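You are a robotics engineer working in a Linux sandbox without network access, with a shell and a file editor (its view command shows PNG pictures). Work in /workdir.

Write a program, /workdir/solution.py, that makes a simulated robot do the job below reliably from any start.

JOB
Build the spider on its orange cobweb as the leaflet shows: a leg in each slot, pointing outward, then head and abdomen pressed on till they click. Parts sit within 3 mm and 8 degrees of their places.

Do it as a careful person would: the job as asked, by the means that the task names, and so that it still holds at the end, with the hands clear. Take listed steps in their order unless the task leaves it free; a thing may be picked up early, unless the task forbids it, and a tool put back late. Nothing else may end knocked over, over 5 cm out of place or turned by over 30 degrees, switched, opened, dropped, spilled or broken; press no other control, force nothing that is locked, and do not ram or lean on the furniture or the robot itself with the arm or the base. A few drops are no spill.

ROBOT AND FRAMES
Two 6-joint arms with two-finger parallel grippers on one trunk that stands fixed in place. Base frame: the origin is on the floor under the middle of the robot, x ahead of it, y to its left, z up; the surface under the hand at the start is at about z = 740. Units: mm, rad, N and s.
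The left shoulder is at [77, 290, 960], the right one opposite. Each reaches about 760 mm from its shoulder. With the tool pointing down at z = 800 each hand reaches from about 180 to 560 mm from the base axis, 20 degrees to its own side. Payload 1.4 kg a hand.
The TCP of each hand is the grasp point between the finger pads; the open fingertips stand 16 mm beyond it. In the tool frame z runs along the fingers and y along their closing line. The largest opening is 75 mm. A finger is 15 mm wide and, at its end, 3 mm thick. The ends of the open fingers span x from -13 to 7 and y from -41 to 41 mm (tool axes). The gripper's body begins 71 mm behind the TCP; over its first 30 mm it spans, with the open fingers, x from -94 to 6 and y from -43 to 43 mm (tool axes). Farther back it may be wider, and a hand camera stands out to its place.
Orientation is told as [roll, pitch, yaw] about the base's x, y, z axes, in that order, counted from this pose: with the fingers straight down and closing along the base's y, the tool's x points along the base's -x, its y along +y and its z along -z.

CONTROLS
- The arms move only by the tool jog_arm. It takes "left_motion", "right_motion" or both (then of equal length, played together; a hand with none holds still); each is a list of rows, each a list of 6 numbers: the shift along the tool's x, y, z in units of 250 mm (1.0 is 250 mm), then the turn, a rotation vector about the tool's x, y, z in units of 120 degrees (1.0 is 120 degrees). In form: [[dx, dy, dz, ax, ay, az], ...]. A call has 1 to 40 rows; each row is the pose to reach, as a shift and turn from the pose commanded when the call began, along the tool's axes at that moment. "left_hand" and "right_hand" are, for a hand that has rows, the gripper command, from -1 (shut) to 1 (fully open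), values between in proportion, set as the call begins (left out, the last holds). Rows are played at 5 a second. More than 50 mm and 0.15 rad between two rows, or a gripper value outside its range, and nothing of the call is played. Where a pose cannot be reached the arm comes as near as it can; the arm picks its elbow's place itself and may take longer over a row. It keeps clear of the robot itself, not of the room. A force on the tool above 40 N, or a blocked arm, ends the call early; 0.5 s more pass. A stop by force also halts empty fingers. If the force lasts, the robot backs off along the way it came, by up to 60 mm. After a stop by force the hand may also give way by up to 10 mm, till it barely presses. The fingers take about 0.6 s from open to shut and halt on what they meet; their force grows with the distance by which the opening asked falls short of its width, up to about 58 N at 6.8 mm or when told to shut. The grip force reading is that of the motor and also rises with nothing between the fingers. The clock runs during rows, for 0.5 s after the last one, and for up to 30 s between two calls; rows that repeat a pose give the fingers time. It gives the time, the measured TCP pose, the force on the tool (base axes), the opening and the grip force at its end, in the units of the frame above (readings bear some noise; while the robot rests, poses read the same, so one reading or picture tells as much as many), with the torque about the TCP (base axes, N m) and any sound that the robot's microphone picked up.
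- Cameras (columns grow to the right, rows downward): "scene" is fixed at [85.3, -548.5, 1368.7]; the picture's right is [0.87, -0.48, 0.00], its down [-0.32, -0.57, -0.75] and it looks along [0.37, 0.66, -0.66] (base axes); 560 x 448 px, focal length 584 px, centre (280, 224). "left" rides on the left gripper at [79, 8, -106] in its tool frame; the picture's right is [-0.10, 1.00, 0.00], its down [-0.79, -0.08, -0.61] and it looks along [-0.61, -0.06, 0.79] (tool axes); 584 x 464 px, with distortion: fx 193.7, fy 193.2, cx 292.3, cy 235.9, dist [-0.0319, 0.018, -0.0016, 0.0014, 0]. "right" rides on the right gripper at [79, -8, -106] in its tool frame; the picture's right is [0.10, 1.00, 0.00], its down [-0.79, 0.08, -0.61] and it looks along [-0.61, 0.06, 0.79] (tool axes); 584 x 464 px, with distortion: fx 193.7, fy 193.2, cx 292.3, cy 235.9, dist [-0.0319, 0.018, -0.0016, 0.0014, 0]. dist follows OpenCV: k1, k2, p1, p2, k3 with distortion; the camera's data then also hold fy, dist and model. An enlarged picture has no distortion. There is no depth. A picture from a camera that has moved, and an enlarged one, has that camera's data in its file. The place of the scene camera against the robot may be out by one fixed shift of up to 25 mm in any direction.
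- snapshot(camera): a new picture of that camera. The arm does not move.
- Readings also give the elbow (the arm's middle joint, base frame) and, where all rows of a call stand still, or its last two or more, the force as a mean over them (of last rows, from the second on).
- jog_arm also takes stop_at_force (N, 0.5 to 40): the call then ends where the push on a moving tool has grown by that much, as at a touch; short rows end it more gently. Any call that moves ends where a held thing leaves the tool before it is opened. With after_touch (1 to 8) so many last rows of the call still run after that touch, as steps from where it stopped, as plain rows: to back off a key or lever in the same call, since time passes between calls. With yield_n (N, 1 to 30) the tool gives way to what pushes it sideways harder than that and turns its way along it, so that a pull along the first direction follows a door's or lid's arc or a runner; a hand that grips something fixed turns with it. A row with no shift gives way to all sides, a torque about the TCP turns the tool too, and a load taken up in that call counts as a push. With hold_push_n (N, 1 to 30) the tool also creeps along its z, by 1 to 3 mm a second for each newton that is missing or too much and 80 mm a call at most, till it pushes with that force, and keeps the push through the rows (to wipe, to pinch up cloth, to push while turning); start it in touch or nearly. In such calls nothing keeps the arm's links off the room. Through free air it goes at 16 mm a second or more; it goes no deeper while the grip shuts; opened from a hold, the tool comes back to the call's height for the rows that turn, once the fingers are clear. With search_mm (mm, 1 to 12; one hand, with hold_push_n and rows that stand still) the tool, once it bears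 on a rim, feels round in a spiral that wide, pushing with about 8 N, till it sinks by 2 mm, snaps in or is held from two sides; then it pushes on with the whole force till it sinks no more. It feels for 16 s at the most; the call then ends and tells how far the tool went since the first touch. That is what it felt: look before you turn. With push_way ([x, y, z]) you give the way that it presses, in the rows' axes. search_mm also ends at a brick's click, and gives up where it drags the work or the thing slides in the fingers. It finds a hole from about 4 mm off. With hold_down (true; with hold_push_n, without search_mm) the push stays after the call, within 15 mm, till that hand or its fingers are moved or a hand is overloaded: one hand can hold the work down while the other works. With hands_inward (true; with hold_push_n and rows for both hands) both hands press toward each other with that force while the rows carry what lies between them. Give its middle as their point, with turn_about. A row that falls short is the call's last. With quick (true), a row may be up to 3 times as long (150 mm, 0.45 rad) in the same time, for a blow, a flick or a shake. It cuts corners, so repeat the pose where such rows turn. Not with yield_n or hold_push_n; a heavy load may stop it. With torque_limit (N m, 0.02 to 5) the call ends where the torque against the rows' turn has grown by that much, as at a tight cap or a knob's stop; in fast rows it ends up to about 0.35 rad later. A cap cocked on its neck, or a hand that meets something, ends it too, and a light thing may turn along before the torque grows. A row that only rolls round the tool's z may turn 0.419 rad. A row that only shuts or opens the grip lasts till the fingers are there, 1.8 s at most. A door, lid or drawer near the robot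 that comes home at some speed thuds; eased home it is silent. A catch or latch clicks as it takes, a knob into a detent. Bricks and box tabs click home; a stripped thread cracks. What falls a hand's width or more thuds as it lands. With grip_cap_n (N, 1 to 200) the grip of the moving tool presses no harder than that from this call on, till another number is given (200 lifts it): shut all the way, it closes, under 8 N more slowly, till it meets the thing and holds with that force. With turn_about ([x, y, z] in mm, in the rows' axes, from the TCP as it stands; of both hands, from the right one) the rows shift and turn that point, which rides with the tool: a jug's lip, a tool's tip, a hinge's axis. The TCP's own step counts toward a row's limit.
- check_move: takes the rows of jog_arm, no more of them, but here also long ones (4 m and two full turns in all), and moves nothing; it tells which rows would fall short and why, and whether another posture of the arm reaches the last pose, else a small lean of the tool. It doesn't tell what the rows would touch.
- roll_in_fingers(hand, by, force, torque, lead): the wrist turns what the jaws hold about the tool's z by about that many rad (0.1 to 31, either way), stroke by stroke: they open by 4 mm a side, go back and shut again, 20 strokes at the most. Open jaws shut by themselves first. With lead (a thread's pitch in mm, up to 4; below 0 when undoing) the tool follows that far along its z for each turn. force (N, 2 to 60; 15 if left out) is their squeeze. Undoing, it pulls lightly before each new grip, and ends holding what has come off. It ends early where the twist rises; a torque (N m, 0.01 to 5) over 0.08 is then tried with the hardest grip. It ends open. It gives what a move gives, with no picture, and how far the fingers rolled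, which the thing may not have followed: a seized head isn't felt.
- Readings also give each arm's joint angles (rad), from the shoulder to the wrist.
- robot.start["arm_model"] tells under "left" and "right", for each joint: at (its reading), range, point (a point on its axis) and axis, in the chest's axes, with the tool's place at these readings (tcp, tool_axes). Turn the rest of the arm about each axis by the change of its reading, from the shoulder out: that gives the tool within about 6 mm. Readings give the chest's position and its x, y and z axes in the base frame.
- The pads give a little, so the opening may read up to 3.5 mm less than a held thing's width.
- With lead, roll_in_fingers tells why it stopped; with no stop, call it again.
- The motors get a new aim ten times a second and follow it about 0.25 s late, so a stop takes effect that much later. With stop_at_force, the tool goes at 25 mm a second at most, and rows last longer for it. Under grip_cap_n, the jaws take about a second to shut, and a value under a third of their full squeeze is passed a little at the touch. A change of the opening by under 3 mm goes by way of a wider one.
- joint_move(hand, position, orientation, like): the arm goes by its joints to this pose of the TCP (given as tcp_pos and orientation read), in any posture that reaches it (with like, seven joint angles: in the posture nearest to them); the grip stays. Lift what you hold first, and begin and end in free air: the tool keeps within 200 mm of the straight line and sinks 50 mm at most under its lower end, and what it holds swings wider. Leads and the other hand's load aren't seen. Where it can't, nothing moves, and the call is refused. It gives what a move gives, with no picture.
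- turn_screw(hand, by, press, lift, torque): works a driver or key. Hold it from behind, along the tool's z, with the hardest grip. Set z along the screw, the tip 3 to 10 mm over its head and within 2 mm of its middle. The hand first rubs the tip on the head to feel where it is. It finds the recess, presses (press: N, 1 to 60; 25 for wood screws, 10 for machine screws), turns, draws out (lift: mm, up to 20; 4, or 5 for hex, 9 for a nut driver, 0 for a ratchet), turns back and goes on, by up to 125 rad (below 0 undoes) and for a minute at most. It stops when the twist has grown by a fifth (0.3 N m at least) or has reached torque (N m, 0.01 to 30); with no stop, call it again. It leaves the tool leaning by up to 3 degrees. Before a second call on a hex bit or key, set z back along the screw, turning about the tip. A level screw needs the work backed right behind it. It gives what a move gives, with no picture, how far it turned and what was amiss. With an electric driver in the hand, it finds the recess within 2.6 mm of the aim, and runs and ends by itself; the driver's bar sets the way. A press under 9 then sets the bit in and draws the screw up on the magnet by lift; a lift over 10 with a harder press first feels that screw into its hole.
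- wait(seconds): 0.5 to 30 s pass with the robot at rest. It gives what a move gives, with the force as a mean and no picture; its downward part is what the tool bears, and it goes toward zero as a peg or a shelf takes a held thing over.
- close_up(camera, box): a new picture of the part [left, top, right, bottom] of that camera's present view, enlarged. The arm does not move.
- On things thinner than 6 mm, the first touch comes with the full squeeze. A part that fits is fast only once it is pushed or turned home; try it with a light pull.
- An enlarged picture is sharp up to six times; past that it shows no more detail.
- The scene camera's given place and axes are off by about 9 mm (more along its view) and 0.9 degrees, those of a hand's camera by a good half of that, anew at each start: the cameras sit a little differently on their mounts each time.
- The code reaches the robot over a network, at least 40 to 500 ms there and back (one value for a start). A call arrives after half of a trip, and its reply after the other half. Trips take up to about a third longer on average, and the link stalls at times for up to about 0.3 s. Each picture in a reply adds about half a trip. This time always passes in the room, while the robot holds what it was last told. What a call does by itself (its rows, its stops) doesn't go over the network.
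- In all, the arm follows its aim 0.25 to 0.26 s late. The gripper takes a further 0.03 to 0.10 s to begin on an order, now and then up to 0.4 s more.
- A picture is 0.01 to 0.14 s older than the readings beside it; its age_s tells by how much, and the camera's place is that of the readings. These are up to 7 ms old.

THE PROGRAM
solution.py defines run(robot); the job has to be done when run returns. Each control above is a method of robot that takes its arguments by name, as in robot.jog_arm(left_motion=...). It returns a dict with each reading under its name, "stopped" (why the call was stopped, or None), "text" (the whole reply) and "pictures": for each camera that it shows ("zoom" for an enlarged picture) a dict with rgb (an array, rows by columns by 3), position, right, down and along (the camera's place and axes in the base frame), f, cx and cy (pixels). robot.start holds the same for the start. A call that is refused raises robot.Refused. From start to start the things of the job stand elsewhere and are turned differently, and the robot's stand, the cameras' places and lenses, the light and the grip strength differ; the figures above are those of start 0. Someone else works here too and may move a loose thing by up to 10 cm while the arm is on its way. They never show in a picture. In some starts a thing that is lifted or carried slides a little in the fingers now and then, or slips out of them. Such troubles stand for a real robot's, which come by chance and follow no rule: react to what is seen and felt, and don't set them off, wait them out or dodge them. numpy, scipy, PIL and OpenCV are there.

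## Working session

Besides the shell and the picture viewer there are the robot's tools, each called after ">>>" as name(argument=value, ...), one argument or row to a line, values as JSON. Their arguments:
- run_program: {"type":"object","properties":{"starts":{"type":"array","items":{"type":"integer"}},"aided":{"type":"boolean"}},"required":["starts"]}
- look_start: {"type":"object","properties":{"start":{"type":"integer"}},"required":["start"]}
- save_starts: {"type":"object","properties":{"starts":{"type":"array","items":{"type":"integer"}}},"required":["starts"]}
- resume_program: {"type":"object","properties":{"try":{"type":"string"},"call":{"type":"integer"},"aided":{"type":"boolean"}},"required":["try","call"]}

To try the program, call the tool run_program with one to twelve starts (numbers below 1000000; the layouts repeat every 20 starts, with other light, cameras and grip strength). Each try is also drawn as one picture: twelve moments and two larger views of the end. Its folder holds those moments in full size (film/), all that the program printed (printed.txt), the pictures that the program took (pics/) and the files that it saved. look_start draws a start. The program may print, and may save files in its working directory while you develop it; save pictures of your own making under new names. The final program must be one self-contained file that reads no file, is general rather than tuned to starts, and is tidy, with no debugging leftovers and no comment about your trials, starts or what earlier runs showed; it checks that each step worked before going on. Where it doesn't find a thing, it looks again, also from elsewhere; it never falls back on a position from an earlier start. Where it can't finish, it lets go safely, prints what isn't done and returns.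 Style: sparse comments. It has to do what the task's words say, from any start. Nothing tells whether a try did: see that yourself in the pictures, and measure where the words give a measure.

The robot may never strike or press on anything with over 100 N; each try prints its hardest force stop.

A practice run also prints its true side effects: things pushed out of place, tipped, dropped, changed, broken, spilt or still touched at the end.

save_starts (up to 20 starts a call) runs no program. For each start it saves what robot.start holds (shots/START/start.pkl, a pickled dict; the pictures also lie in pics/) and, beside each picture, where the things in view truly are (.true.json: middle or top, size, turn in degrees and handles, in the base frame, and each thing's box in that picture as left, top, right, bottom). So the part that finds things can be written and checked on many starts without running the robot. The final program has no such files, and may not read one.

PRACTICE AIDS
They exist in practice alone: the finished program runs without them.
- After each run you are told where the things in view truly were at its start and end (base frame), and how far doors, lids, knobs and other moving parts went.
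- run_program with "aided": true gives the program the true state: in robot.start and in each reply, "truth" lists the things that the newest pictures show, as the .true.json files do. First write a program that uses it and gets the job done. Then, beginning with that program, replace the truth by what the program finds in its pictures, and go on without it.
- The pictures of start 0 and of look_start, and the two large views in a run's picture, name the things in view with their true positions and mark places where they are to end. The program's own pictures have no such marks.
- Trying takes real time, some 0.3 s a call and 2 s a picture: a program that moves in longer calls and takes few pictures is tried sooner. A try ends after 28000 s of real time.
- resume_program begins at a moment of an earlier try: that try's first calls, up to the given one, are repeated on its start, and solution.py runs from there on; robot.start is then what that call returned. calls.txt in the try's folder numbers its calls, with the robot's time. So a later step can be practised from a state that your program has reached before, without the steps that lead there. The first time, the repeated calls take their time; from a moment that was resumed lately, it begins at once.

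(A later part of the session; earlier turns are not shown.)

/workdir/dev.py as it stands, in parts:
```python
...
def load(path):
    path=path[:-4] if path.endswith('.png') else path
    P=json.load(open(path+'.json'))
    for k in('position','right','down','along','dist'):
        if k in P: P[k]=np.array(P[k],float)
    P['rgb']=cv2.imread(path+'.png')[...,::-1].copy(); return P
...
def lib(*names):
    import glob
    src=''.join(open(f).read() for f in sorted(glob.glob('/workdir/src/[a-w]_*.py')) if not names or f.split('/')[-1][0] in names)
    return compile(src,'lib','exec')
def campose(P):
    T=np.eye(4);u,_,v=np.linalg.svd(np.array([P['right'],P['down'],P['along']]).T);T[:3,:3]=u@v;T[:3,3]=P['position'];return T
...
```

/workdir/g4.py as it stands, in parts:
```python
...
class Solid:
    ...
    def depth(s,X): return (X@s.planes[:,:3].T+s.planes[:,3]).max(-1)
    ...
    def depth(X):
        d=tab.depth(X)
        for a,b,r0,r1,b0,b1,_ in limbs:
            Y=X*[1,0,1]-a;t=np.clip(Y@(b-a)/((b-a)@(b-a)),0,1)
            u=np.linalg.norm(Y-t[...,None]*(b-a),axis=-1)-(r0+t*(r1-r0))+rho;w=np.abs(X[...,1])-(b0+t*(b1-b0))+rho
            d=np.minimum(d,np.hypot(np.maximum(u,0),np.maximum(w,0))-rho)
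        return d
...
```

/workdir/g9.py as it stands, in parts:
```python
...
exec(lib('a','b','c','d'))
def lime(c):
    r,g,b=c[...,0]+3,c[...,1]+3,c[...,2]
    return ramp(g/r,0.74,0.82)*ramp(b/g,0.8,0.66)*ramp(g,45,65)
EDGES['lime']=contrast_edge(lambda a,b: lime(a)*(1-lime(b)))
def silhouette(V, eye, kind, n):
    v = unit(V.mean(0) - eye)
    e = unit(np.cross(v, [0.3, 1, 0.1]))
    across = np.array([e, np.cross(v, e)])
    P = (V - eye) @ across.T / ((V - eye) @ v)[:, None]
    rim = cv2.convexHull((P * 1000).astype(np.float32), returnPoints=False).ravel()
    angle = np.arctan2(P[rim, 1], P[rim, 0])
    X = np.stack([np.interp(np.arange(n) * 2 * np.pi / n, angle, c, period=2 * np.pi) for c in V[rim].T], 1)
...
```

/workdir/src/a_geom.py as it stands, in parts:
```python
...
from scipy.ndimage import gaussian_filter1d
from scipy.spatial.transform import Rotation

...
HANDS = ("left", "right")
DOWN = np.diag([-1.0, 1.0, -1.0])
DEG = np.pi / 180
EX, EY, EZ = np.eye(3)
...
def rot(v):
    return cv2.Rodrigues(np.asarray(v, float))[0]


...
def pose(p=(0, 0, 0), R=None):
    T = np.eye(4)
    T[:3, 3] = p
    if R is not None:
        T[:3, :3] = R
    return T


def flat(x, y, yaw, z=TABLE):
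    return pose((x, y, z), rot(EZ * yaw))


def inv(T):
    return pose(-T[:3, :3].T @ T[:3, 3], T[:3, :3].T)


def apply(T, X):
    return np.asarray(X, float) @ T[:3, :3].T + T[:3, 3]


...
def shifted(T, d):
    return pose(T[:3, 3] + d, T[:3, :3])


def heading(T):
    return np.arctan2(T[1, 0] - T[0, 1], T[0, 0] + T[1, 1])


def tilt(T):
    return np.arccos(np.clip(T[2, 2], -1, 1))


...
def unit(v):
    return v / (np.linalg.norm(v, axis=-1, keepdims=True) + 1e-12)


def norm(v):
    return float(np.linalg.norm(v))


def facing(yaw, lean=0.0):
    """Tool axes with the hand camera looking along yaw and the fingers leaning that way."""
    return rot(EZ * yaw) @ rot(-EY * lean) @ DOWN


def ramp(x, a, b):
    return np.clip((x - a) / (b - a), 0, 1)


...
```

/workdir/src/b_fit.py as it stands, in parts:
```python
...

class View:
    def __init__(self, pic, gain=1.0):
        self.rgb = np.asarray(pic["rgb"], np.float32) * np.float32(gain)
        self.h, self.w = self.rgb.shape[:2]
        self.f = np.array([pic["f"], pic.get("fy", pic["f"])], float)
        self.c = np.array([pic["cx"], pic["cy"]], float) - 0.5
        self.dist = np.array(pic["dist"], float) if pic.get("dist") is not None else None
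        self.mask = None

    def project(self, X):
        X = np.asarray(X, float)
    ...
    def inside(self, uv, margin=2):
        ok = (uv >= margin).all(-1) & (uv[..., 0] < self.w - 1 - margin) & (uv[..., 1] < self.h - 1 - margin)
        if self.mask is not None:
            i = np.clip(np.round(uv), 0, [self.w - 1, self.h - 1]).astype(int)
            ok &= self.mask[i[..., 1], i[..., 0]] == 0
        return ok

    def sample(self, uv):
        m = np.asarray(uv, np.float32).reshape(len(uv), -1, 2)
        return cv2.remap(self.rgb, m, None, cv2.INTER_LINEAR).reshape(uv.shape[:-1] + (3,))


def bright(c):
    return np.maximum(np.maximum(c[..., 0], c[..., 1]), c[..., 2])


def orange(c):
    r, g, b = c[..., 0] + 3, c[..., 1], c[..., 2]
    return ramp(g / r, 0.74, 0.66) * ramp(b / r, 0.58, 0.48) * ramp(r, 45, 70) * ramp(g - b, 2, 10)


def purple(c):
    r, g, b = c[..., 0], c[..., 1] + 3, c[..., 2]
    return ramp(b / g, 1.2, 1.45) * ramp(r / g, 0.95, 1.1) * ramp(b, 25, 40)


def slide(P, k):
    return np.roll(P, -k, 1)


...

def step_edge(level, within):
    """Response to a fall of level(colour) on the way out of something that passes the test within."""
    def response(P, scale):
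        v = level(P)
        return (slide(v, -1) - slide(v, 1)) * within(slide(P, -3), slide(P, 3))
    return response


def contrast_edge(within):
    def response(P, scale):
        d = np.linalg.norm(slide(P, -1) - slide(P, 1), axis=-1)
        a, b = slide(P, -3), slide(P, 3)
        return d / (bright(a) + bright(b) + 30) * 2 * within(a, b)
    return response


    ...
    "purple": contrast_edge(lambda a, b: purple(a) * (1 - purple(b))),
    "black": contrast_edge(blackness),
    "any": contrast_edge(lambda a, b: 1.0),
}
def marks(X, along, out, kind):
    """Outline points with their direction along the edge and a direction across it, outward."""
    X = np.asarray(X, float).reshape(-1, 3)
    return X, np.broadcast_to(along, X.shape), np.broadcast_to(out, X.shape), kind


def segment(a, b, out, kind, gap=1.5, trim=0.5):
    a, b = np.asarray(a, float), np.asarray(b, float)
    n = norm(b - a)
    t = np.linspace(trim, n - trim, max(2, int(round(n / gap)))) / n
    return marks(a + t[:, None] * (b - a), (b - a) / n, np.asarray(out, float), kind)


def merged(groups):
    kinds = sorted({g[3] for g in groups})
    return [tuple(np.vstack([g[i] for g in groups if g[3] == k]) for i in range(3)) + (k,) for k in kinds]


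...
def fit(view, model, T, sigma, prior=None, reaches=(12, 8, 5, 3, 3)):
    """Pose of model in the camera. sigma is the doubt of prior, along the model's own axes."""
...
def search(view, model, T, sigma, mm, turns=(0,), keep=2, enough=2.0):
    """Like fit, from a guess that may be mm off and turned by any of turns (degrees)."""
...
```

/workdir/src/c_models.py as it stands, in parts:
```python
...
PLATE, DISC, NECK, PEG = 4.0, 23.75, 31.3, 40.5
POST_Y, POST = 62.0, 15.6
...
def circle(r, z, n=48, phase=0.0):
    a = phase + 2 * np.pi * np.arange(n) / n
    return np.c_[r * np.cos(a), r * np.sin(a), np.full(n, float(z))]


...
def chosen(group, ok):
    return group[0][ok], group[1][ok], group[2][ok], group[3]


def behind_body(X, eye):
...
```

View /workdir/pics/a.png

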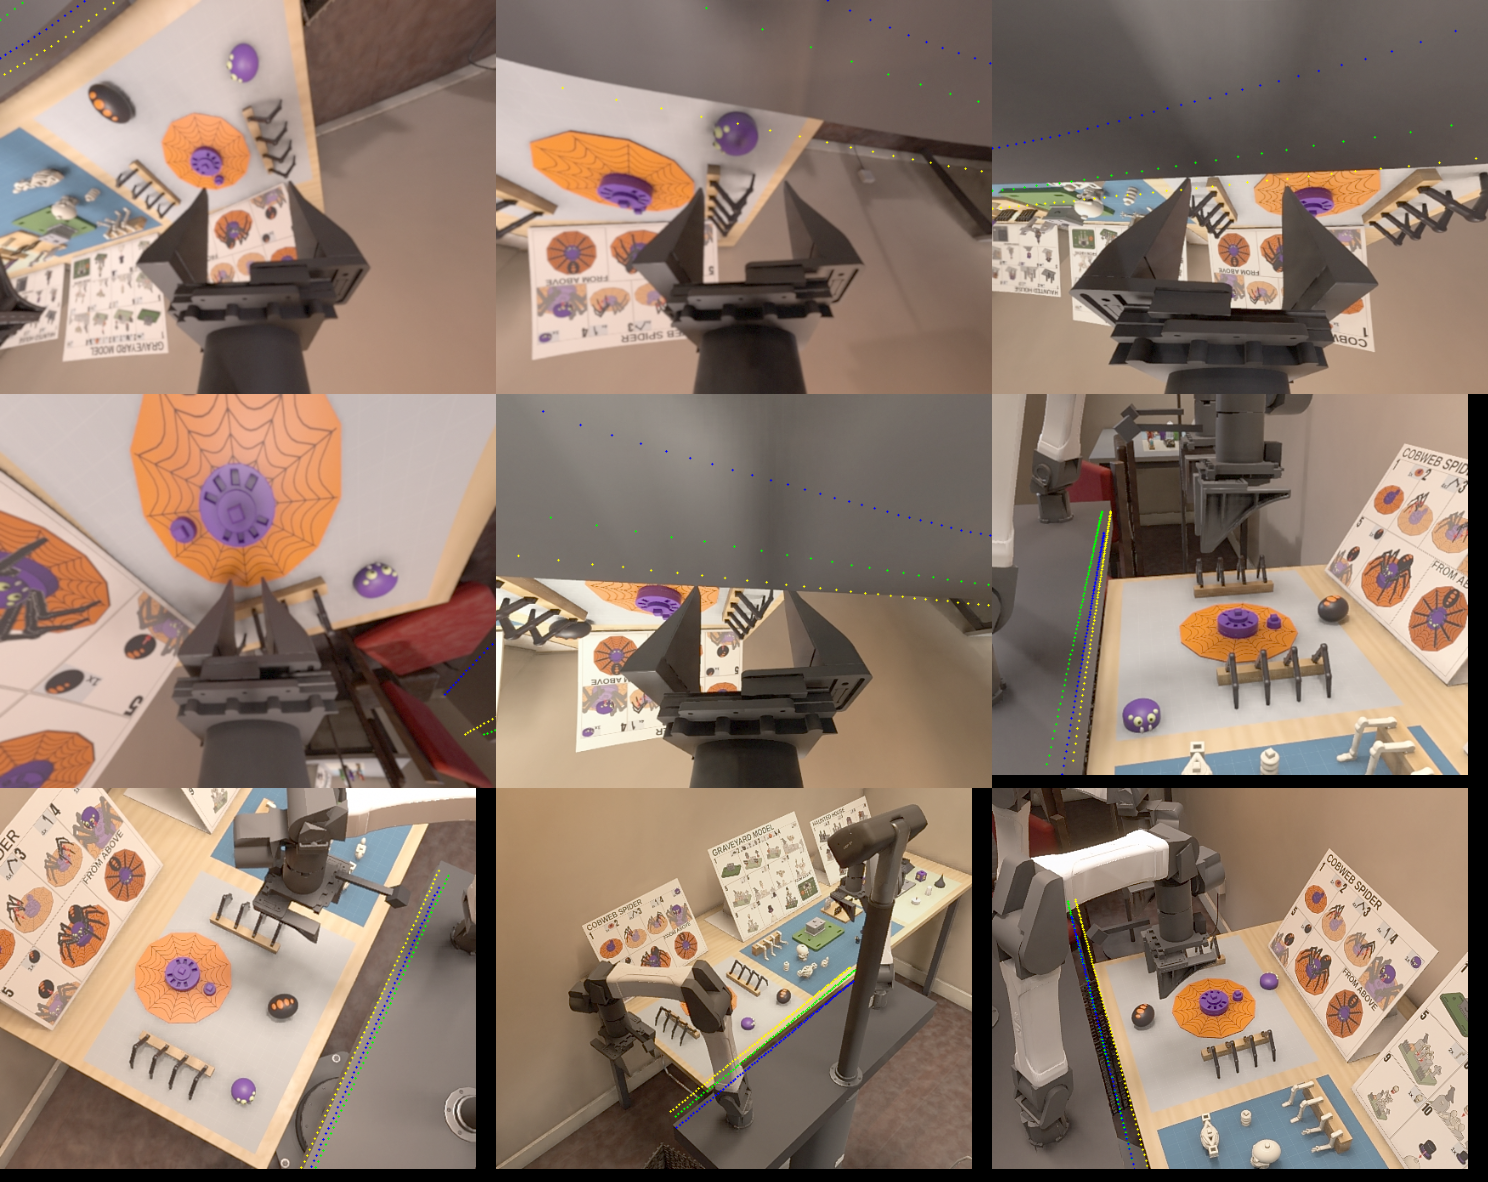

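```bash
cd /workdir && python3 - <<'E'
import re
s=open('src/b_fit.py').read()
a=s.index('def step_edge');b=s.index('def contrast_edge')
s=s[:a]+s[b:]
s=s.replace('''def slide(P, k):''','''def lime(c):
    r, g, b = c[..., 0] + 3, c[..., 1] + 3, c[..., 2]
    return ramp(g / r, 0.74, 0.82) * ramp(b / g, 0.8, 0.66) * ramp(g, 45, 65)


def wood(c):
    r, g, b = c[..., 0] + 3, c[..., 1], c[..., 2]
    return ramp(b / r, 0.72, 0.62) * ramp(r, 50, 70) * ramp(g / r, 0.5, 0.58)


def slide(P, k):''')
s=s.replace('''    "black": contrast_edge(blackness),
''','''    "lime": contrast_edge(lambda a, b: lime(a) * (1 - lime(b))),
    "wood": contrast_edge(lambda a, b: wood(a) * ramp(bright(b), 50, 70)),
    "black": contrast_edge(blackness),
''')
open('src/b_fit.py','w').write(s)
s=open('src/a_geom.py').read()
s=s.replace("from scipy.spatial.transform","from scipy.optimize import linear_sum_assignment\nfrom scipy.spatial import cKDTree\nfrom scipy.spatial.transform")
open('src/a_geom.py','w').write(s)
E
cat >> src/c_models.py <<'E'


def silhouette(V, eye, kind, n):
    """Outline of the convex body with the corners V."""
    v = unit(V.mean(0) - eye)
    e = unit(np.cross(v, [0.3, 1, 0.1]))
    P = (V - eye) @ np.c_[e, np.cross(v, e)] / ((V - eye) @ v)[:, None]
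    rim = cv2.convexHull((P * 1000).astype(np.float32), returnPoints=False).ravel()
    angle = np.arctan2(P[rim, 1], P[rim, 0])
    X = np.stack([np.interp(np.arange(n) * 2 * np.pi / n, angle, c, period=2 * np.pi) for c in V[rim].T], 1)
    Y = (X - eye) / ((X - eye) @ v)[:, None]
    along = unit(np.roll(Y, -1, 0) - np.roll(Y, 1, 0))
    return marks(X, along, np.cross(along, v), kind)


def box_edges(low, high, eye, kind, crease, gap):
    corner, groups = np.array([low, high], float), []
    for i, j, k in ((0, 1, 2), (1, 2, 0), (2, 0, 1)):
        for s, t in itertools.product((0, 1), repeat=2):
            ends = corner.copy()
            ends[:, j], ends[:, k] = corner[s, j], corner[t, k]
            m, n = np.eye(3)[j] * (2 * s - 1), np.eye(3)[k] * (2 * t - 1)
            v = unit(eye - ends.mean(0))
            if (m @ v) * (n @ v) < 0:
                groups.append(segment(*ends, m + n, kind, gap, 1.0))
            elif crease and min(m @ v, n @ v) > 0.1:
                groups.append(segment(*ends, m + n, crease, gap, 1.0))
    return groups


def box_depth(X, low, high):
    return np.maximum(np.subtract(low, X), X - np.asarray(high)).max(-1)


# A leg's origin lies under its tab, level with its foot; x points outward.
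TAB = (-4.84, -3.0, 8.5), (4.84, 3.0, 26.7)
HIP, KNEE, ANKLE, FOOT = np.array([[3.3, 0, 23.8], [30.2, 0, 59.4], [54.0, 0, 29.3], [61.7, 0, 2.2]])
LIMBS = ((HIP, KNEE, (3.95, 3.95), (4.25, 4.25)), (KNEE, ANKLE, (4.36, 3.08), (4.0, 4.0)),
         (ANKLE, FOOT, (3.14, 2.35), (3.94, 3.01)))
RACK = (-9.05, -77.9, 0.0), (9.05, 77.9, 18.5)
BERTHS = (-63.0, -21.0, 21.0, 63.0)
ROUNDING = 2.5


def leg_depth(X):
    d = box_depth(X, *TAB)
    for a, b, radius, half in LIMBS:
        Y = X * [1, 0, 1] - a
        t = np.clip(Y @ (b - a) / ((b - a) @ (b - a)), 0, 1)
        u = np.linalg.norm(Y - t[..., None] * (b - a), axis=-1) - np.interp(t, (0, 1), radius)
        w = np.abs(X[..., 1]) - np.interp(t, (0, 1), half)
        d = np.minimum(d, np.hypot(np.maximum(u + ROUNDING, 0), np.maximum(w + ROUNDING, 0)) - ROUNDING)
    return d


def limb_skin(m, radius, half):
    flat_part = (np.reshape(radius, (-1, 1)) - ROUNDING) * m * [1, 0, 1] / np.sqrt(1.003 - m[:, 1:2] ** 2)
    return flat_part + (np.reshape(half, (-1, 1)) - ROUNDING) * np.tanh(m[:, 1:2] * 20) * EY + ROUNDING * m


def in_sight(group, eye, depth, start=0.0):
    X = group[0]
    line = X[:, None] + np.arange(start, 70, 2.0)[None, :, None] * unit(eye - X)[:, None]
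    return chosen(group, depth(line).min(1) > -0.3)


def leg_model(eye):
    groups = box_edges(*TAB, eye, "black", None, 1.1)
    t = np.linspace(0.15, 0.85, 12)
    for a, b, radius, half in LIMBS:
        C = a + t[:, None] * (b - a)
        m = unit(np.cross(b - a, eye - C))
        for s in (m, -m):
            skin = limb_skin(s, np.interp(t, (0, 1), radius), np.interp(t, (0, 1), half))
            groups.append(marks(C + skin, unit(b - a), s, "black"))
    for c, radius, half in ((KNEE, 5.77, 4.42), (FOOT, 2.35, 3.01)):
        v = unit(eye - c)
        e = unit(np.cross(v, EY + 0.01))
        m = circle(1, 0, 16)[:, :2] @ [e, np.cross(v, e)]
        groups.append(marks(c + limb_skin(m, radius, half), np.cross(v, m), m, "black"))
    return [in_sight(merged(groups)[0], eye, leg_depth, -70)]


def rack_model(berths):
    def model(eye):
        groups = box_edges(*RACK, eye, "wood", "wood", 3.3)
        for y in berths:
            X, along, out, kind = leg_model(eye - y * EY)[0]
            groups.append(in_sight((X + y * EY, along, out, kind), eye, lambda Y: box_depth(Y, *RACK)))
        return merged(groups)
    return model


# Head and abdomen face their -y.
QUARTER = np.linspace(0, 1.5, 16)
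HEAD = np.vstack([circle(23.3, 0, 64)]
                 + [circle(23.3 * np.cos(a) ** 1.17, 12.5 + 14.5 * np.sin(a) ** 1.17, 64) for a in QUARTER])
BALL = np.vstack([circle(np.cos(a), np.sin(a), 64) for a in np.r_[-QUARTER, QUARTER]])
BELLY, BELLY_Z = np.array([25.0, 31.0, 22.46]), 19.54
ABDOMEN = BALL * BELLY + BELLY_Z * EZ


def head_eye(side, azimuth, r, z, rise, radius, height):
    turn = rot(EZ * (side * azimuth - 90) * DEG)
    R = turn @ rot(EY * (90 - rise) * DEG)
    return (BALL[BALL[:, 2] >= 0][::3] * [radius, radius, height]) @ R.T + turn @ [r, 0, z], R[:, 2]


def belly_spot(y, half_x, half_y):
    S = circle(1, 0, 20) * [half_x, half_y, 0] + y * EY
    S[:, 2] = BELLY[2] * np.sqrt(1 - ((S / BELLY) ** 2).sum(1))
    n = unit(S.mean(0) / BELLY ** 2)
    return S + BELLY_Z * EZ + 0.45 * n, n


EYES = [head_eye(s, *size) for s in (1, -1)
        for size in ((22.3, 21.57, 16.6, 41, 5.12, 3.33), (50.6, 20.12, 18.75, 49, 2.86, 2.19))]
SPOTS = [belly_spot(*s) for s in ((-16.2, 4.35, 2.59), (-5.0, 6.97, 4.49), (8.09, 8.77, 5.78), (20.24, 5.75, 3.18))]


def head_model(eye):
    eyes = [silhouette(V, eye, "lime", 20) for V, n in EYES if n @ unit(eye - V[0]) > 0.15]
    return merged([silhouette(HEAD, eye, "purple", 90)] + eyes)


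def abdomen_model(eye):
    spots = [marks(S, np.roll(S, 1, 0) - np.roll(S, -1, 0), S - S.mean(0), "orange")
             for S, n in SPOTS if n @ unit(eye - S[0]) > 0.25]
    return merged([silhouette(ABDOMEN, eye, "black", 100)] + spots)


# One finger in the tool's axes, y counted from its inner face: the edge toward the camera and the far edge.
FINGER_NEAR = np.array([[6.8, 2.63, 15.66], [7.17, 7.52, -12.83], [7.48, 18.67, -40.0], [7.7, 28.0, -62.0]])
FINGER_FAR = np.array([[-4.9, -0.07, 14.04], [-22.2, 0.38, -4.97], [-52.4, 2.47, -40.0], [-90.0, 4.0, -62.0]])


def both_fingers(V, width):
    return [(V + width / 2 * EY) * [1, s, 1] for s in (1, -1)]


def finger_model(width):
    groups = []
    for s, near, far in zip((1, -1), both_fingers(FINGER_NEAR, width), both_fingers(FINGER_FAR, width)):
        groups += [segment(near[i], near[i + 1], s * EY, "black", 2, 1.5) for i in (0, 1)]
        groups += [segment(far[i], far[i + 1], -s * EY, "black", 2, 1.0) for i in (0, 1)]
        tip = near[0] + np.linspace(0.4, 0.6, 9)[:, None] * [-1.64, -2.63 * s, 0.34]
        groups.append(marks(tip, EY, EZ + EX, "black"))
    groups = merged(groups)
    return lambda eye: groups


# ---------------------------------------------------------------- bulk, for keeping clear

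def beads(V, gap):
    return np.vstack([np.linspace(a, b, int(norm(b - a) / gap) + 2) for a, b in zip(V[:-1], V[1:])])


def lattice(x, y, z):
    return np.array(list(itertools.product(x, y, z)), float)


def hand_bulk(width):
    edges = (FINGER_NEAR, FINGER_NEAR * [1, 0, 1], FINGER_FAR, FINGER_FAR + 3 * EY, (FINGER_NEAR + FINGER_FAR) / 2)
    fingers = both_fingers(np.vstack([beads(V, 6) for V in edges]), width)
    body = lattice(np.linspace(-94, 6, 6), np.linspace(-50, 50, 6), (-68, -101))
    camera = lattice((35, 65, 100), (-28, 0, 28), (-88, -125))
    return np.vstack(fingers + [body, camera, circle(36, -170, 12) - 43 * EX])


LEG_SPINE = beads(np.array([[0, 0, 12], [0, 0, 22], HIP, KNEE, ANKLE, FOOT]), 4)
LEG_BULK = np.vstack([LEG_SPINE + 4.3 * d for d in (EX, -EX, EY, -EY, EZ)] + [KNEE + 5.8 * BALL[::97]])
RACK_BULK = lattice((-9, 0, 9), np.linspace(-78, 78, 32), (9, 18.5))
BULK = {
    "web": np.vstack([circle(r, PLATE, 2 * r // 3) for r in range(40, 101, 10)]
                     + [circle(34, 14), circle(34, DISC), circle(26, DISC), circle(17, NECK, 24), circle(7, PEG, 8),
                        circle(12, POST, 16) + POST_Y * EY, circle(7, POST + 9, 8) + POST_Y * EY]),
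    "head": HEAD[::5],
    "abdomen": ABDOMEN[::5],
}
E
cat > src/e_chain.py <<'E'


# ---------------------------------------------------------------- kinematics

class Chain:
    """Closed form of one arm: swing, shoulder, elbow, wrist, side and roll."""

    def __init__(self, model, chest):
        point = np.array(model["point"], float) + chest
        axis = unit(np.array(model["axis"][6], float))
        hub = point[6] + axis * ((point[5] - point[6]) @ axis)
        upper, fore = point[3] - point[1], point[4] - point[3]
        self.base = np.r_[point[0, :2], point[1, 2]]
        self.offset = norm(point[1] - self.base)
        self.upper, self.fore, self.link = norm(upper), norm(fore), norm(hub - point[4])
        self.hub = np.array(model["tool_axes"], float) @ (hub - np.array(model["tcp"]) - chest)
        crook = model["at"][3] - np.arccos(unit(upper) @ unit(fore))
        span = np.array(model["range"], float)
        self.range = np.array([(-2.0, 2.0), span[1], (-1.0, span[3, 1] - crook), span[4] + crook,
                               span[5] - np.pi / 2, span[6]])

    def tool(self, q):
        T = pose(self.base, rot(EZ * q[0])) @ pose(self.offset * EX, rot(EY * q[1]))
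        T = T @ pose(self.upper * EZ, rot(EY * q[2])) @ pose(self.fore * EZ, rot(EY * q[3]))
        return T @ pose(self.link * EZ, rot(EX * q[4]) @ rot(EZ * q[5])) @ pose(-self.hub)

    def solve(self, T):
        """Joint angles for any number of poses, and the room left to a limit (rad, or 100 mm of reach)."""
        hub = T[..., :3, 3] + T[..., :3, :3] @ self.hub - self.base
        swing = np.arctan2(hub[..., 1], hub[..., 0])
        c, s = np.cos(swing)[..., None], np.sin(swing)[..., None]
        out, across = c * T[..., 0, :3] + s * T[..., 1, :3], c * T[..., 1, :3] - s * T[..., 0, :3]
        pitch = np.arctan2(out[..., 2], T[..., 2, 2]) % (2 * np.pi)
        r = np.hypot(hub[..., 0], hub[..., 1]) - self.offset - self.link * np.sin(pitch)
        z = hub[..., 2] - self.link * np.cos(pitch)
        far = np.hypot(r, z)
        elbow = np.arccos(np.clip((far ** 2 - self.upper ** 2 - self.fore ** 2) / (2 * self.upper * self.fore), -1, 1))
        shoulder = np.arctan2(r, z) - np.arctan2(self.fore * np.sin(elbow), self.upper + self.fore * np.cos(elbow))
        q = np.stack([swing, shoulder, elbow, pitch - shoulder - elbow, -np.arcsin(np.clip(across[..., 2], -1, 1)),
                      np.arctan2(across[..., 0], across[..., 1])], -1)
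        return q, (self.upper + self.fore - far) / 100

    def room(self, T, slack=0.0):
        q, reach = self.solve(T)
        q = q - slack
        return np.minimum(np.minimum(q - self.range[:, 0], self.range[:, 1] - q).min(-1), reach)

    def offset_by(self, T, dq):
        q = self.solve(T)[0]
        return self.tool(q + dq) @ inv(self.tool(q)) @ T
E
cat > k3.py <<'E'
from dev import *
import pickle
exec(lib('a','b','c','d','e'))
def toolpose(o,h): return pose(o[h+'_tcp_pos'],Rotation.from_euler('xyz',o[h+'_orientation']).as_matrix()@DOWN)
S=pickle.load(open('shots/0/start.pkl','rb'));CH={h:Chain(S['arm_model'][h],S['chest position']) for h in HANDS}
if __name__=='__main__':
  print(vars(CH['left']))
  tr,log=pickle.load(open('runs/007_start0/log.pkl','rb'))
  for h,tag,o,P in log[4:20:2]+log[24:34:2]:
    T=toolpose(o,h);q,r=CH[h].solve(T);print(h,q,np.array(o[h+'_joint angles'])[[0,1,3,4,5,6]],abs(CH[h].tool(q)-T).max().round(3),CH[h].room(T))
E
python3 k3.py
```

```text
{'base': array([ 60., 300., 960.]), 'offset': 19.9699774661866, 'upper': 264.03471362682603, 'fore': 252.21683131781666, 'link': 74.02449329025704, 'hub': array([ -43.98,    0.04, -166.29]), 'range': array([[-2.  ,  2.  ],
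       [-1.54,  2.06],
       [-1.  ,  2.81],
       [-1.3 ,  1.78],
       [-1.54,  1.54],
       [-2.06,  2.06]])}
left [-0.77  0.57  1.28  1.28 -0.   -0.77] [0.77 0.57 1.52 1.04 1.57 0.77] 0.0 0.4927854183256837
left [-0.92  1.05  0.6   1.49 -0.    0.91] [ 0.92  1.05  0.84  1.25  1.57 -0.92] 0.0 0.23415108649114985
left [-0.92  1.06  0.6   1.49 -0.    0.92] [ 0.92  1.06  0.84  1.25  1.57 -0.92] 0.0 0.23182207069344485
left [-0.53  0.85  0.98  1.31 -0.   -1.31] [0.53 0.84 1.22 1.07 1.57 1.31] 0.0 0.4653721346866211
left [-0.53  0.66  1.36  1.12 -0.   -1.84] [0.53 0.67 1.6  0.88 1.57 1.84] 0.0 0.22077024316328409
left [-0.73  0.26  1.93  0.95  0.    0.49] [ 0.73  0.27  2.17  0.71  1.57 -0.48] 0.0 0.8252743583983535
left [-0.76  0.03  2.2   0.71 -0.38 -1.07] [0.76 0.03 2.44 0.47 1.96 1.07] 0.0 0.610557800898289
right [0.59 0.17 1.39 1.42 0.05 0.32] [0.59 0.17 1.62 1.18 1.62 0.32] 0.0 0.3585901355560035
right [ 0.92  1.02  0.67  1.45 -0.   -0.92] [ 0.92  1.02  0.91  1.21  1.57 -0.92] 0.0 0.2833594202894346
right [ 0.92  1.02  0.67  1.45  0.   -0.92] [ 0.92  1.02  0.91  1.21  1.57 -0.92] 0.0 0.28770597170524354
right [ 0.52  0.83  1.01  1.29 -0.    1.3 ] [0.52 0.83 1.25 1.06 1.57 1.3 ] 0.0 0.48175915077866605
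right [ 0.52  0.66  1.37  1.11 -0.    1.82] [0.52 0.66 1.61 0.87 1.57 1.82] 0.0 0.2423426335762966
right [ 0.96  0.31  1.83  1.01 -0.   -0.26] [ 0.96  0.31  2.07  0.77  1.57 -0.26] 0.0 0.7678299354154436
```

```bash
cd /workdir && cat > k4.py <<'E'
exec(open('k3.py').read().split('if __name__')[0])
LE=np.arange(-20,26,5.)
def G(l): return pose((6,0,30),facing(0,l*DEG))@pose((-1,0,-16))
GS=np.array([G(l) for l in LE])
def room(h,W): return np.minimum(CH[h].room(W@GS),CH[h].room(shifted(W,22*EZ)@GS))
def plan(legs,W,m):
    P=np.array([[room(h,L) for h in HANDS] for L in legs]);S=np.array([[room(h,W@flat(0,0,a,PLATE)@pose(25*EX)) for h in HANDS] for a in SLOTS])
    R=np.minimum(P[:,None],S[None]);c=np.where(R>m,np.abs(LE)/10,100).reshape(8,8,-1).min(-1)
    i,j=linear_sum_assignment(c);return c[i,j].sum()
for x0,yl in ((288,204),(338,154),(388,154),(388,254),(438,154),(438,204)):
    legs=[flat(x0+42*k,y,a*DEG) for k in range(4) for y,a in ((yl-30,90),(yl-344+30,-90))]
    yc=yl-172
    print('racks',x0,yl,'best pick room',[round(max(room(h,L).max() for h in HANDS),2) for L in legs])
    for yaw in (-90,-75,-105,0):
        print('  yaw',yaw,' '.join('%d:'%x+'/'.join('%3.0f'%plan(legs,flat(x,yc+dy,yaw*DEG),.06) for dy in(-25,0,25)) for x in (350,380,410,440,470,500)))
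E
python3 k4.py
```

```text
racks 288 204 best pick room [np.float64(0.58), np.float64(0.97), np.float64(0.43), np.float64(0.88), np.float64(0.44), np.float64(0.62), np.float64(0.44), np.float64(0.33)]
  yaw -90 350:  0/  0/  0 380:  0/  0/  0 410:  0/  0/  2 440:  2/  2/  2 470:  4/  4/201 500:108/206/204
  yaw -75 350:  1/  1/  1 380:  1/  1/  2 410:  2/  2/  1 440:  4/  2/  3 470:  6/102/102 500:210/106/106
  yaw -105 350:  0/  0/  0 380:  0/  0/  1 410:  0/  1/  2 440:  2/  2/  4 470:  4/104/102 500:210/106/105
  yaw 0 350:  0/  0/  0 380:  0/  0/  1 410:  2/  1/  2 440:  4/  3/202 470:105/303/204 500:408/307/305
racks 338 154 best pick room [np.float64(0.72), np.float64(0.44), np.float64(0.46), np.float64(0.39), np.float64(0.3), np.float64(0.4), np.float64(0.32), np.float64(0.41)]
  yaw -90 350:  0/  0/  0 380:  0/  0/  0 410:  0/  0/  0 440:  2/  0/  0 470:105/  4/  4 500:204/206/108
  yaw -75 350:  0/  0/  0 380:  1/  0/  0 410:  2/  2/  0 440:  3/  2/  2 470:106/  6/  5 500:107/210/210
  yaw -105 350:  0/  0/  0 380:  0/  0/  0 410:  1/  0/  0 440:  3/  2/  2 470:104/  5/  4 500:105/209/211
  yaw 0 350:  0/  0/  0 380:  1/  0/  0 410:  2/  2/  0 440:100/101/  4 470:203/105/105 500:206/210/410
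racks 388 154 best pick room [np.float64(0.41), np.float64(0.39), np.float64(0.3), np.float64(0.4), np.float64(0.32), np.float64(0.41), np.float64(0.34), np.float64(0.42)]
  yaw -90 350:  0/  0/  0 380:  0/  0/  0 410:  0/  0/  0 440:  2/  0/  0 470:106/  4/  4 500:205/206/108
  yaw -75 350:  0/  0/  0 380:  1/  0/  0 410:  2/  2/  0 440:  4/  2/  2 470:108/  6/  5 500:206/211/210
  yaw -105 350:  0/  0/  0 380:  0/  0/  0 410:  1/  0/  0 440:  3/  2/  2 470:106/  6/  4 500:106/209/211
  yaw 0 350:  0/  0/  0 380:  1/  0/  0 410:  2/  2/  0 440:100/101/  4 470:204/105/105 500:206/210/410
racks 388 254 best pick room [np.float64(0.6), np.float64(0.86), np.float64(0.59), np.float64(0.54), np.float64(0.58), np.float64(0.21), np.float64(0.57), np.float64(0.19)]
  yaw -90 350:  2/  2/101 380:  2/101/200 410:101/101/202 440:101/200/201 470:201/201/202 500:204/202/202
  yaw -75 350:  2/  3/101 380:  2/  3/101 410:  2/101/101 440:102/101/202 470:102/103/202 500:106/203/202
  yaw -105 350:  2/  4/  3 380:  2/  4/102 410:  4/102/102 440:102/103/105 470:104/105/202 500:106/202/202
  yaw 0 350:  2/  2/  3 380:  2/  3/102 410:  3/103/200 440:202/200/201 470:204/202/202 500:305/206/303
racks 438 154 best pick room [np.float64(0.31), np.float64(0.41), np.float64(0.32), np.float64(0.41), np.float64(0.34), np.float64(0.42), np.float64(0.28), np.float64(0.29)]
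  yaw -90 350:  0/  0/  0 380:  0/  0/  0 410:  0/  0/  0 440:  2/  0/  0 470:202/  4/  4 500:206/206/205
  yaw -75 350:  0/  0/  0 380:  1/  0/  0 410:  2/  2/  0 440:  4/  2/  2 470:206/  7/  5 500:304/308/308
  yaw -105 350:  0/  0/  0 380:  0/  0/  0 410:  1/  0/  0 440:  3/  2/  2 470:106/  6/  4 500:204/306/211
  yaw 0 350:  0/  0/  0 380:  1/  0/  0 410:  2/  2/  0 440:100/101/  4 470:204/105/105 500:207/210/410
racks 438 204 best pick room [np.float64(0.45), np.float64(0.27), np.float64(0.45), np.float64(0.29), np.float64(0.45), np.float64(0.31), np.float64(0.29), np.float64(0.26)]
  yaw -90 350:  0/  0/  1 380:  0/  0/  0 410:  0/  0/  2 440:  0/  2/102 470:  4/102/202 500:108/206/205
  yaw -75 350:  0/  0/  0 380:  0/  0/  1 410:  1/  1/  2 440:  3/  2/103 470:  6/104/202 500:307/204/205
  yaw -105 350:  0/  0/  1 380:  0/  1/  2 410:  1/  2/  4 440:  3/  4/202 470:  6/303/302 500:308/304/304
  yaw 0 350:  0/  0/  0 380:  0/  0/  1 410:  0/  2/  2 440:  4/  4/202 470:105/304/206 500:506/308/306
```

```bash
cd /workdir && cat > src/d_find.py <<'E'


# ---------------------------------------------------------------- finding things anywhere in a picture

CELL = 3.0
FIELD = lattice(np.arange(90, 790, CELL), np.arange(-450, 450, CELL), (TABLE,)).reshape(234, 300, 3)


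def colour_at(view, T, X, test):
    """A colour test at those model points that show in the picture."""
    Y = apply(T, X)
    uv = view.project(Y)
    ok = view.inside(uv) & (Y[:, 2] > 20)
    return test(view.sample(uv[ok])) if ok.any() else np.zeros(0)


def scan(view, camera, template, turns=(0,), keep=3, floor=0.3):
    """Places on the table that best match template, a list of (image, model points, weight)."""
    plans, rim = {}, 34

    def plan(k, z):
        if (k, z) not in plans:
            Y = apply(inv(camera), FIELD + z * EZ)
            uv = view.project(Y).astype(np.float32)
            seen = view.inside(uv) & (Y[..., 2] > 20)
            plans[k, z] = cv2.remap(np.float32(template[k][0]), uv, None, cv2.INTER_LINEAR) * seen
        return plans[k, z]

    rows, columns = FIELD.shape[0] - 2 * rim, FIELD.shape[1] - 2 * rim
    score = np.zeros((len(turns), rows, columns), np.float32)
    for layer, turn in zip(score, turns):
        for k, (_, X, weight) in enumerate(template):
            for x, y, z in X @ rot(EZ * turn).T:
                i, j = rim + int(round(x / CELL)), rim + int(round(y / CELL))
                layer += np.float32(weight / len(X)) * plan(k, 6 * round(z / 6))[i:i + rows, j:j + columns]
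    cells, found = FIELD[rim:-rim, rim:-rim], []
    while len(found) < keep and score.max() > floor:
        t, i, j = np.unravel_index(np.argmax(score), score.shape)
        found.append(inv(camera) @ flat(*cells[i, j, :2], turns[t]))
        score[:, np.linalg.norm(cells - cells[i, j], axis=-1) < 50] = 0
    return found


def darkness(view, size):
    """How much darker each pixel is than the surroundings, for things up to size pixels wide."""
    level = cv2.GaussianBlur(bright(view.rgb), (0, 0), 0.7)
    around = cv2.morphologyEx(level, cv2.MORPH_CLOSE, np.ones((size, size), np.uint8))
    return ramp(level / (around + 1), 0.75, 0.5)


def on_table(camera, r, slack=25):
    T = camera @ r.T
    return abs(T[2, 3] - TABLE) < slack and tilt(T) < 8 * DEG


def pixels(view, T, mm):
    return [int(np.clip(r * view.f[0] / norm(T[:3, 3]), 3, 60)) for r in mm]


def settle_web(view, T, sigma):
    """Fits the outline, then the threads; the heading is right but for a multiple of 30 degrees."""
    T = fit(view, web_outline, T, sigma, reaches=pixels(view, T, (22, 14, 8, 4))).T
    turns = [T @ flat(0, 0, a * DEG, 0) for a in range(-15, 15, 3)]
    reach = min(12, *pixels(view, T, (3,)))
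    S = max((fit(view, web_model, S, sigma, reaches=(reach,)) for S in turns), key=lambda r: r.hits).T
    return fit(view, web_model, S, sigma, reaches=(reach, reach, 4, 3, 3))


def post_side(view, T):
    spot = np.vstack([circle(r, POST, 8) for r in (3, 8)]) + POST_Y * EY
    turns = [T @ flat(0, 0, k * 30 * DEG, 0) for k in range(12)]
    score = np.array([colour_at(view, S, spot, lambda c: purple(c) - 0.5 * orange(c)).sum() / len(spot)
                      - behind_body(spot - POST_Y * EY + apply(inv(T) @ S, POST_Y * EY) + 12 * EZ, inv(T)[:3, 3]).mean()
                      for S in turns])
    best, second = np.argsort(-score)[:2]
    return turns[best] if score[best] > 0.35 and score[best] > score[second] + 0.3 else None


def spot_web(view, camera):
    return scan(view, camera, [(purple(view.rgb), np.vstack([circle(8, DISC, 4), circle(28, 18, 12)]), 0.5),
                               (orange(view.rgb), np.vstack([circle(70, 0, 12), circle(86, 0, 12)]), 0.5)], floor=0.45)


def spot_racks(view, camera):
    thin, spine = darkness(view, 15), beads(np.array([HIP + 0.3 * (KNEE - HIP), KNEE, ANKLE, FOOT]), 14)
    legs = np.vstack([spine + y * EY for y in BERTHS])
    gaps = np.vstack([spine[::2] + y * EY for y in (-84, -42, 0, 42, 84)])
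    bar = lattice((-3,), (-73, -42, 0, 42, 73), (18,))
    return scan(view, camera, [(thin, legs, 0.8), (thin, gaps, -0.6), (wood(view.rgb), bar, 0.2)],
                np.arange(0, 360, 6) * DEG, keep=4, floor=0.4)


def spot_head(view, camera):
    skin, web = purple(view.rgb), orange(view.rgb) * (1 - wood(view.rgb))
    return scan(view, camera, [(skin + lime(view.rgb), circle(16, 12, 12), 0.6), (skin, circle(7, 12, 6), 0.4),
                               (skin, circle(34, 12, 16), -1.0), (web, circle(40, 12, 16), -0.4)], floor=0.4)


def spot_abdomen(view, camera):
    dark = darkness(view, 71)
    spots = orange(view.rgb) * (1 - wood(view.rgb))
    return scan(view, camera, [(dark, np.vstack([circle(9, 18, 6), circle(19, 18, 12)]), 1.0),
                               (spots, lattice((-6, 0, 6), (-6, 0, 6), (42,)), 0.4),
                               (dark, circle(46, 18, 16), -0.7)], keep=4, floor=0.4)


def face_points(name, eye):
    if name == "head":
        return [V[::9] * 0.5 + V.mean(0) * 0.5 + n for V, n in EYES if n @ unit(eye - V[0]) > 0.1], lime
    return [S * 0.7 + S.mean(0) * 0.3 for S, n in SPOTS if n @ unit(eye - S[0]) > 0.2], orange


MODELS = {"head": head_model, "abdomen": abdomen_model}


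def settle_part(view, name, T, sigma):
    """Fits head or abdomen from a guess of its place alone."""
    model = MODELS[name]
    rim = lambda eye: [g for g in model(eye) if g[3] in ("purple", "black")]
    S = search(view, rim, T, sigma, 14).T
    S = fit(view, rim, S, sigma, T, pixels(view, T, (6, 3, 1))).T
    turns = [S @ flat(0, 0, a * DEG, 0) for a in range(0, 360, 6)]
    score = []
    for S in turns:
        patches, test = face_points(name, inv(S)[:3, 3])
        score.append(sum((colour_at(view, S, X, test) - 0.4).sum() / len(X) for X in patches))
    score = np.array(score)
    tops = [k for k in np.argsort(-score) if score[k] >= max(score[k - 1], score[(k + 1) % len(turns)])][:3]
    fits = [fit(view, model, turns[k], sigma, reaches=pixels(view, T, (5, 4, 2, 1, 0, 0))) for k in tops]
    return max(fits, key=lambda r: r.hits)
E
python3 - <<'E'
s=open('/workdir/src/b_fit.py').read()
s=s.replace('''class View:
    def __init__(self, pic, gain=1.0):
''','''def camera_pose(pic):
    u, _, v = np.linalg.svd(np.array([pic["right"], pic["down"], pic["along"]], float).T)
    return pose(pic["position"], u @ v)


class View:
    def __init__(self, pic, gain=1.0):
''')
open('/workdir/src/b_fit.py','w').write(s)
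E
cat > t1.py <<'E'
from dev import *
import pickle,time
exec(lib('a','b','c','d','e'))
for s in range(20):
    T={};legs=set()
    for c in('scene','left','right'):
        for t in json.load(open(f'shots/{s}/pics/000_{c}.true.json'))['things']:
            if t['name']=='spider leg': legs.add(tuple(t['centre']))
            else: T[t['name']]=t['centre'][:2]
    x0=min(l[0] for l in legs);yl=max(l[1] for l in legs)
    for h in HANDS:
        P=load(f'shots/{s}/pics/000_{h}');v=View(P);C=campose(P);t0=time.time();o=''
        for f,tr in((spot_web,[T['cobweb stand']]),(spot_racks,[(x0+63,yl-30),(x0+63,yl-314)]),(spot_head,[T.get('spider head',(0,0))]),(spot_abdomen,[T.get('spider abdomen',(0,0))])):
            o+=' | '+' '.join('%3d'%min(norm((C@S)[:2,3]-t) for t in tr)+('/%d'%(heading(C@S)/DEG) if f is spot_racks else '') for S in f(v,C))
        print(s,h[0],'%.1fs'%(time.time()-t0),o)
E
python3 t1.py
```

```text
0 l 0.6s  |  10 |   2/90  13/-84  58/90  62/-90 |   5 |   5 196 430 331
0 r 0.6s  |  14 |   5/-96  24/84  65/84  76/-96 |  29 552 |  13 215 475 455
1 l 0.5s  |  17 |   4/84  65/-90  31/-96  45/90 |  24 156 |  10 156 336 276
1 r 0.7s  |  23 |  25/-90  44/90  38/90 129/-102 | 154 |  23 321 171 298
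2 l 0.5s  |  16  40 |  10/90  26/-90  56/-90  92/96 |  20 | 432   3  97 176
2 r 0.5s  |  19  65 |  25/-90  38/90  36/90  98/-90 |  25 | 168  90 379 365
3 l 0.5s  |  36 |  23/84 217/-23  41/-96  50/90 |  19 317 253 |  15 194 190 331
3 r 0.5s  |  22 |  21/-90  28/90  47/90  88/-90 |  17 270 |  24 255 324 133
4 l 0.5s  |   1  51 |  10/-96  68/90  52/-90   9/90 |  21 141 190 |  16 179 235 133
4 r 0.5s  |  29 |  58/96  46/-84 262/-174 111/54 |  42 282 453 |  36 126 161 125
5 l 0.5s  |  35  83 | 132/96  63/-90  16/-66 130/90 |  28 220 282 | 212 326 340 461
5 r 0.6s  |   9 |  23/-90  12/90  76/-90  28/-84 |   4 430 |  20 254 169 306
6 l 0.5s  |  28 |   9/-90  15/90  95/96  91/90 |  23 180 152 |  14 370 202 182
6 r 0.5s  |  43  46 |  50/84  72/-96 121/-102  97/90 |  42 460 257 |  57 252 132 470
7 l 0.5s  |  12  60 |  10/90  24/-96  63/90  65/-90 |  11 239 479 |  34 190 147 241
7 r 0.5s  |   7 |   3/-90  15/90  65/90  47/-90 |   8 402 435 |   6 208 138 313
8 l 0.6s  |  17 |  19/-90  91/90  68/-54 177/156 | 316 301 243 |  15 154 286 150
8 r 0.5s  |  48  43 |  30/-90  68/-84  58/48 252/-168 |  21  82 |  38 157 339 155
9 l 0.5s  |  48 |  58/-59 159/102 130/90  36/-48 |  61 211 273 | 369  30 175 182
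9 r 0.5s  |  29 |  34/-90  81/90 192/54  25/-96 | 169 | 138 190 296 364
10 l 0.5s  |  46 101 |  88/-96  43/84 138/-48 321/114 |  65 175 385 | 120 489 384 289
10 r 0.5s  |  27  53 |  19/-90  45/90  69/-84  68/-84 |  |  15 256 144 136
11 l 0.5s  |  51 |  99/-102  66/84 182/162 154/-41 |  29 204 | 254 332 402 253
11 r 0.6s  |  26  56 |  18/-90  30/90  46/90 103/-96 |  18 550 504 | 274  17 222 431
12 l 0.5s  |  17 284 |  21/-90   8/90  67/90  57/-96 | 264 431 454 |  33 396 511 272
12 r 0.5s  |  28  47 |  17/-90  30/90  45/90  90/-90 |  34 334 411 |  23 192 267 431
13 l 0.5s  |  40  79 |  36/90  70/-90  57/-96  44/90 |  31 157 434 | 364 173 207 320
13 r 0.5s  |  21  72  56 |  54/96  29/-90 198/54 252/180 |  33 | 175  16  79 348
14 l 0.5s  |   9  49 |  16/-90  53/90  85/96  60/-90 |   6 188 487 |  16 225 281  95
14 r 0.5s  |  72 | 243/-174 109/96 255/-174  47/-84 |  83 200 |  54 158  96  97
15 l 0.5s  |  39 |  48/-90  56/90  91/-90 104/96 |  33 217 264 |  47 250 195  92
15 r 0.5s  |  12  52 385 |  18/96  66/-90  62/-84  60/90 | 359 | 146  21 318 112
16 l 0.5s  |  32  39 | 123/108  61/-78  16/-66 157/114 |  35 313 350 | 155 352 448 324
16 r 0.5s  |  11 |  12/-96  37/84 109/-102  49/90 |  30 208 288 |  29 177 324 455
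17 l 0.5s  |  24 |  14/90  74/-84  61/96  99/-84 |  18 170 527 | 162 240 382 346
17 r 0.5s  |   7  58 |  21/90   7/-90  78/-90  56/90 |  21 391 |   2 260 148 170
18 l 0.6s  |  14 |  28/-90  18/90  88/90  45/-90 |  24 230 448 |   3 308 486 180
18 r 0.5s  |  15 |   7/-90  19/90  60/-90  61/90 |   7 270 301 |  15 180 295 441
19 l 0.5s  |  36 |  19/90  46/-90  87/-48  28/90 |  39 194 230 |  81 306 525 233
19 r 0.5s  |  29 |  22/-90  40/90  99/-90  54/90 |  24 410 523 |  23 415 231 324
```

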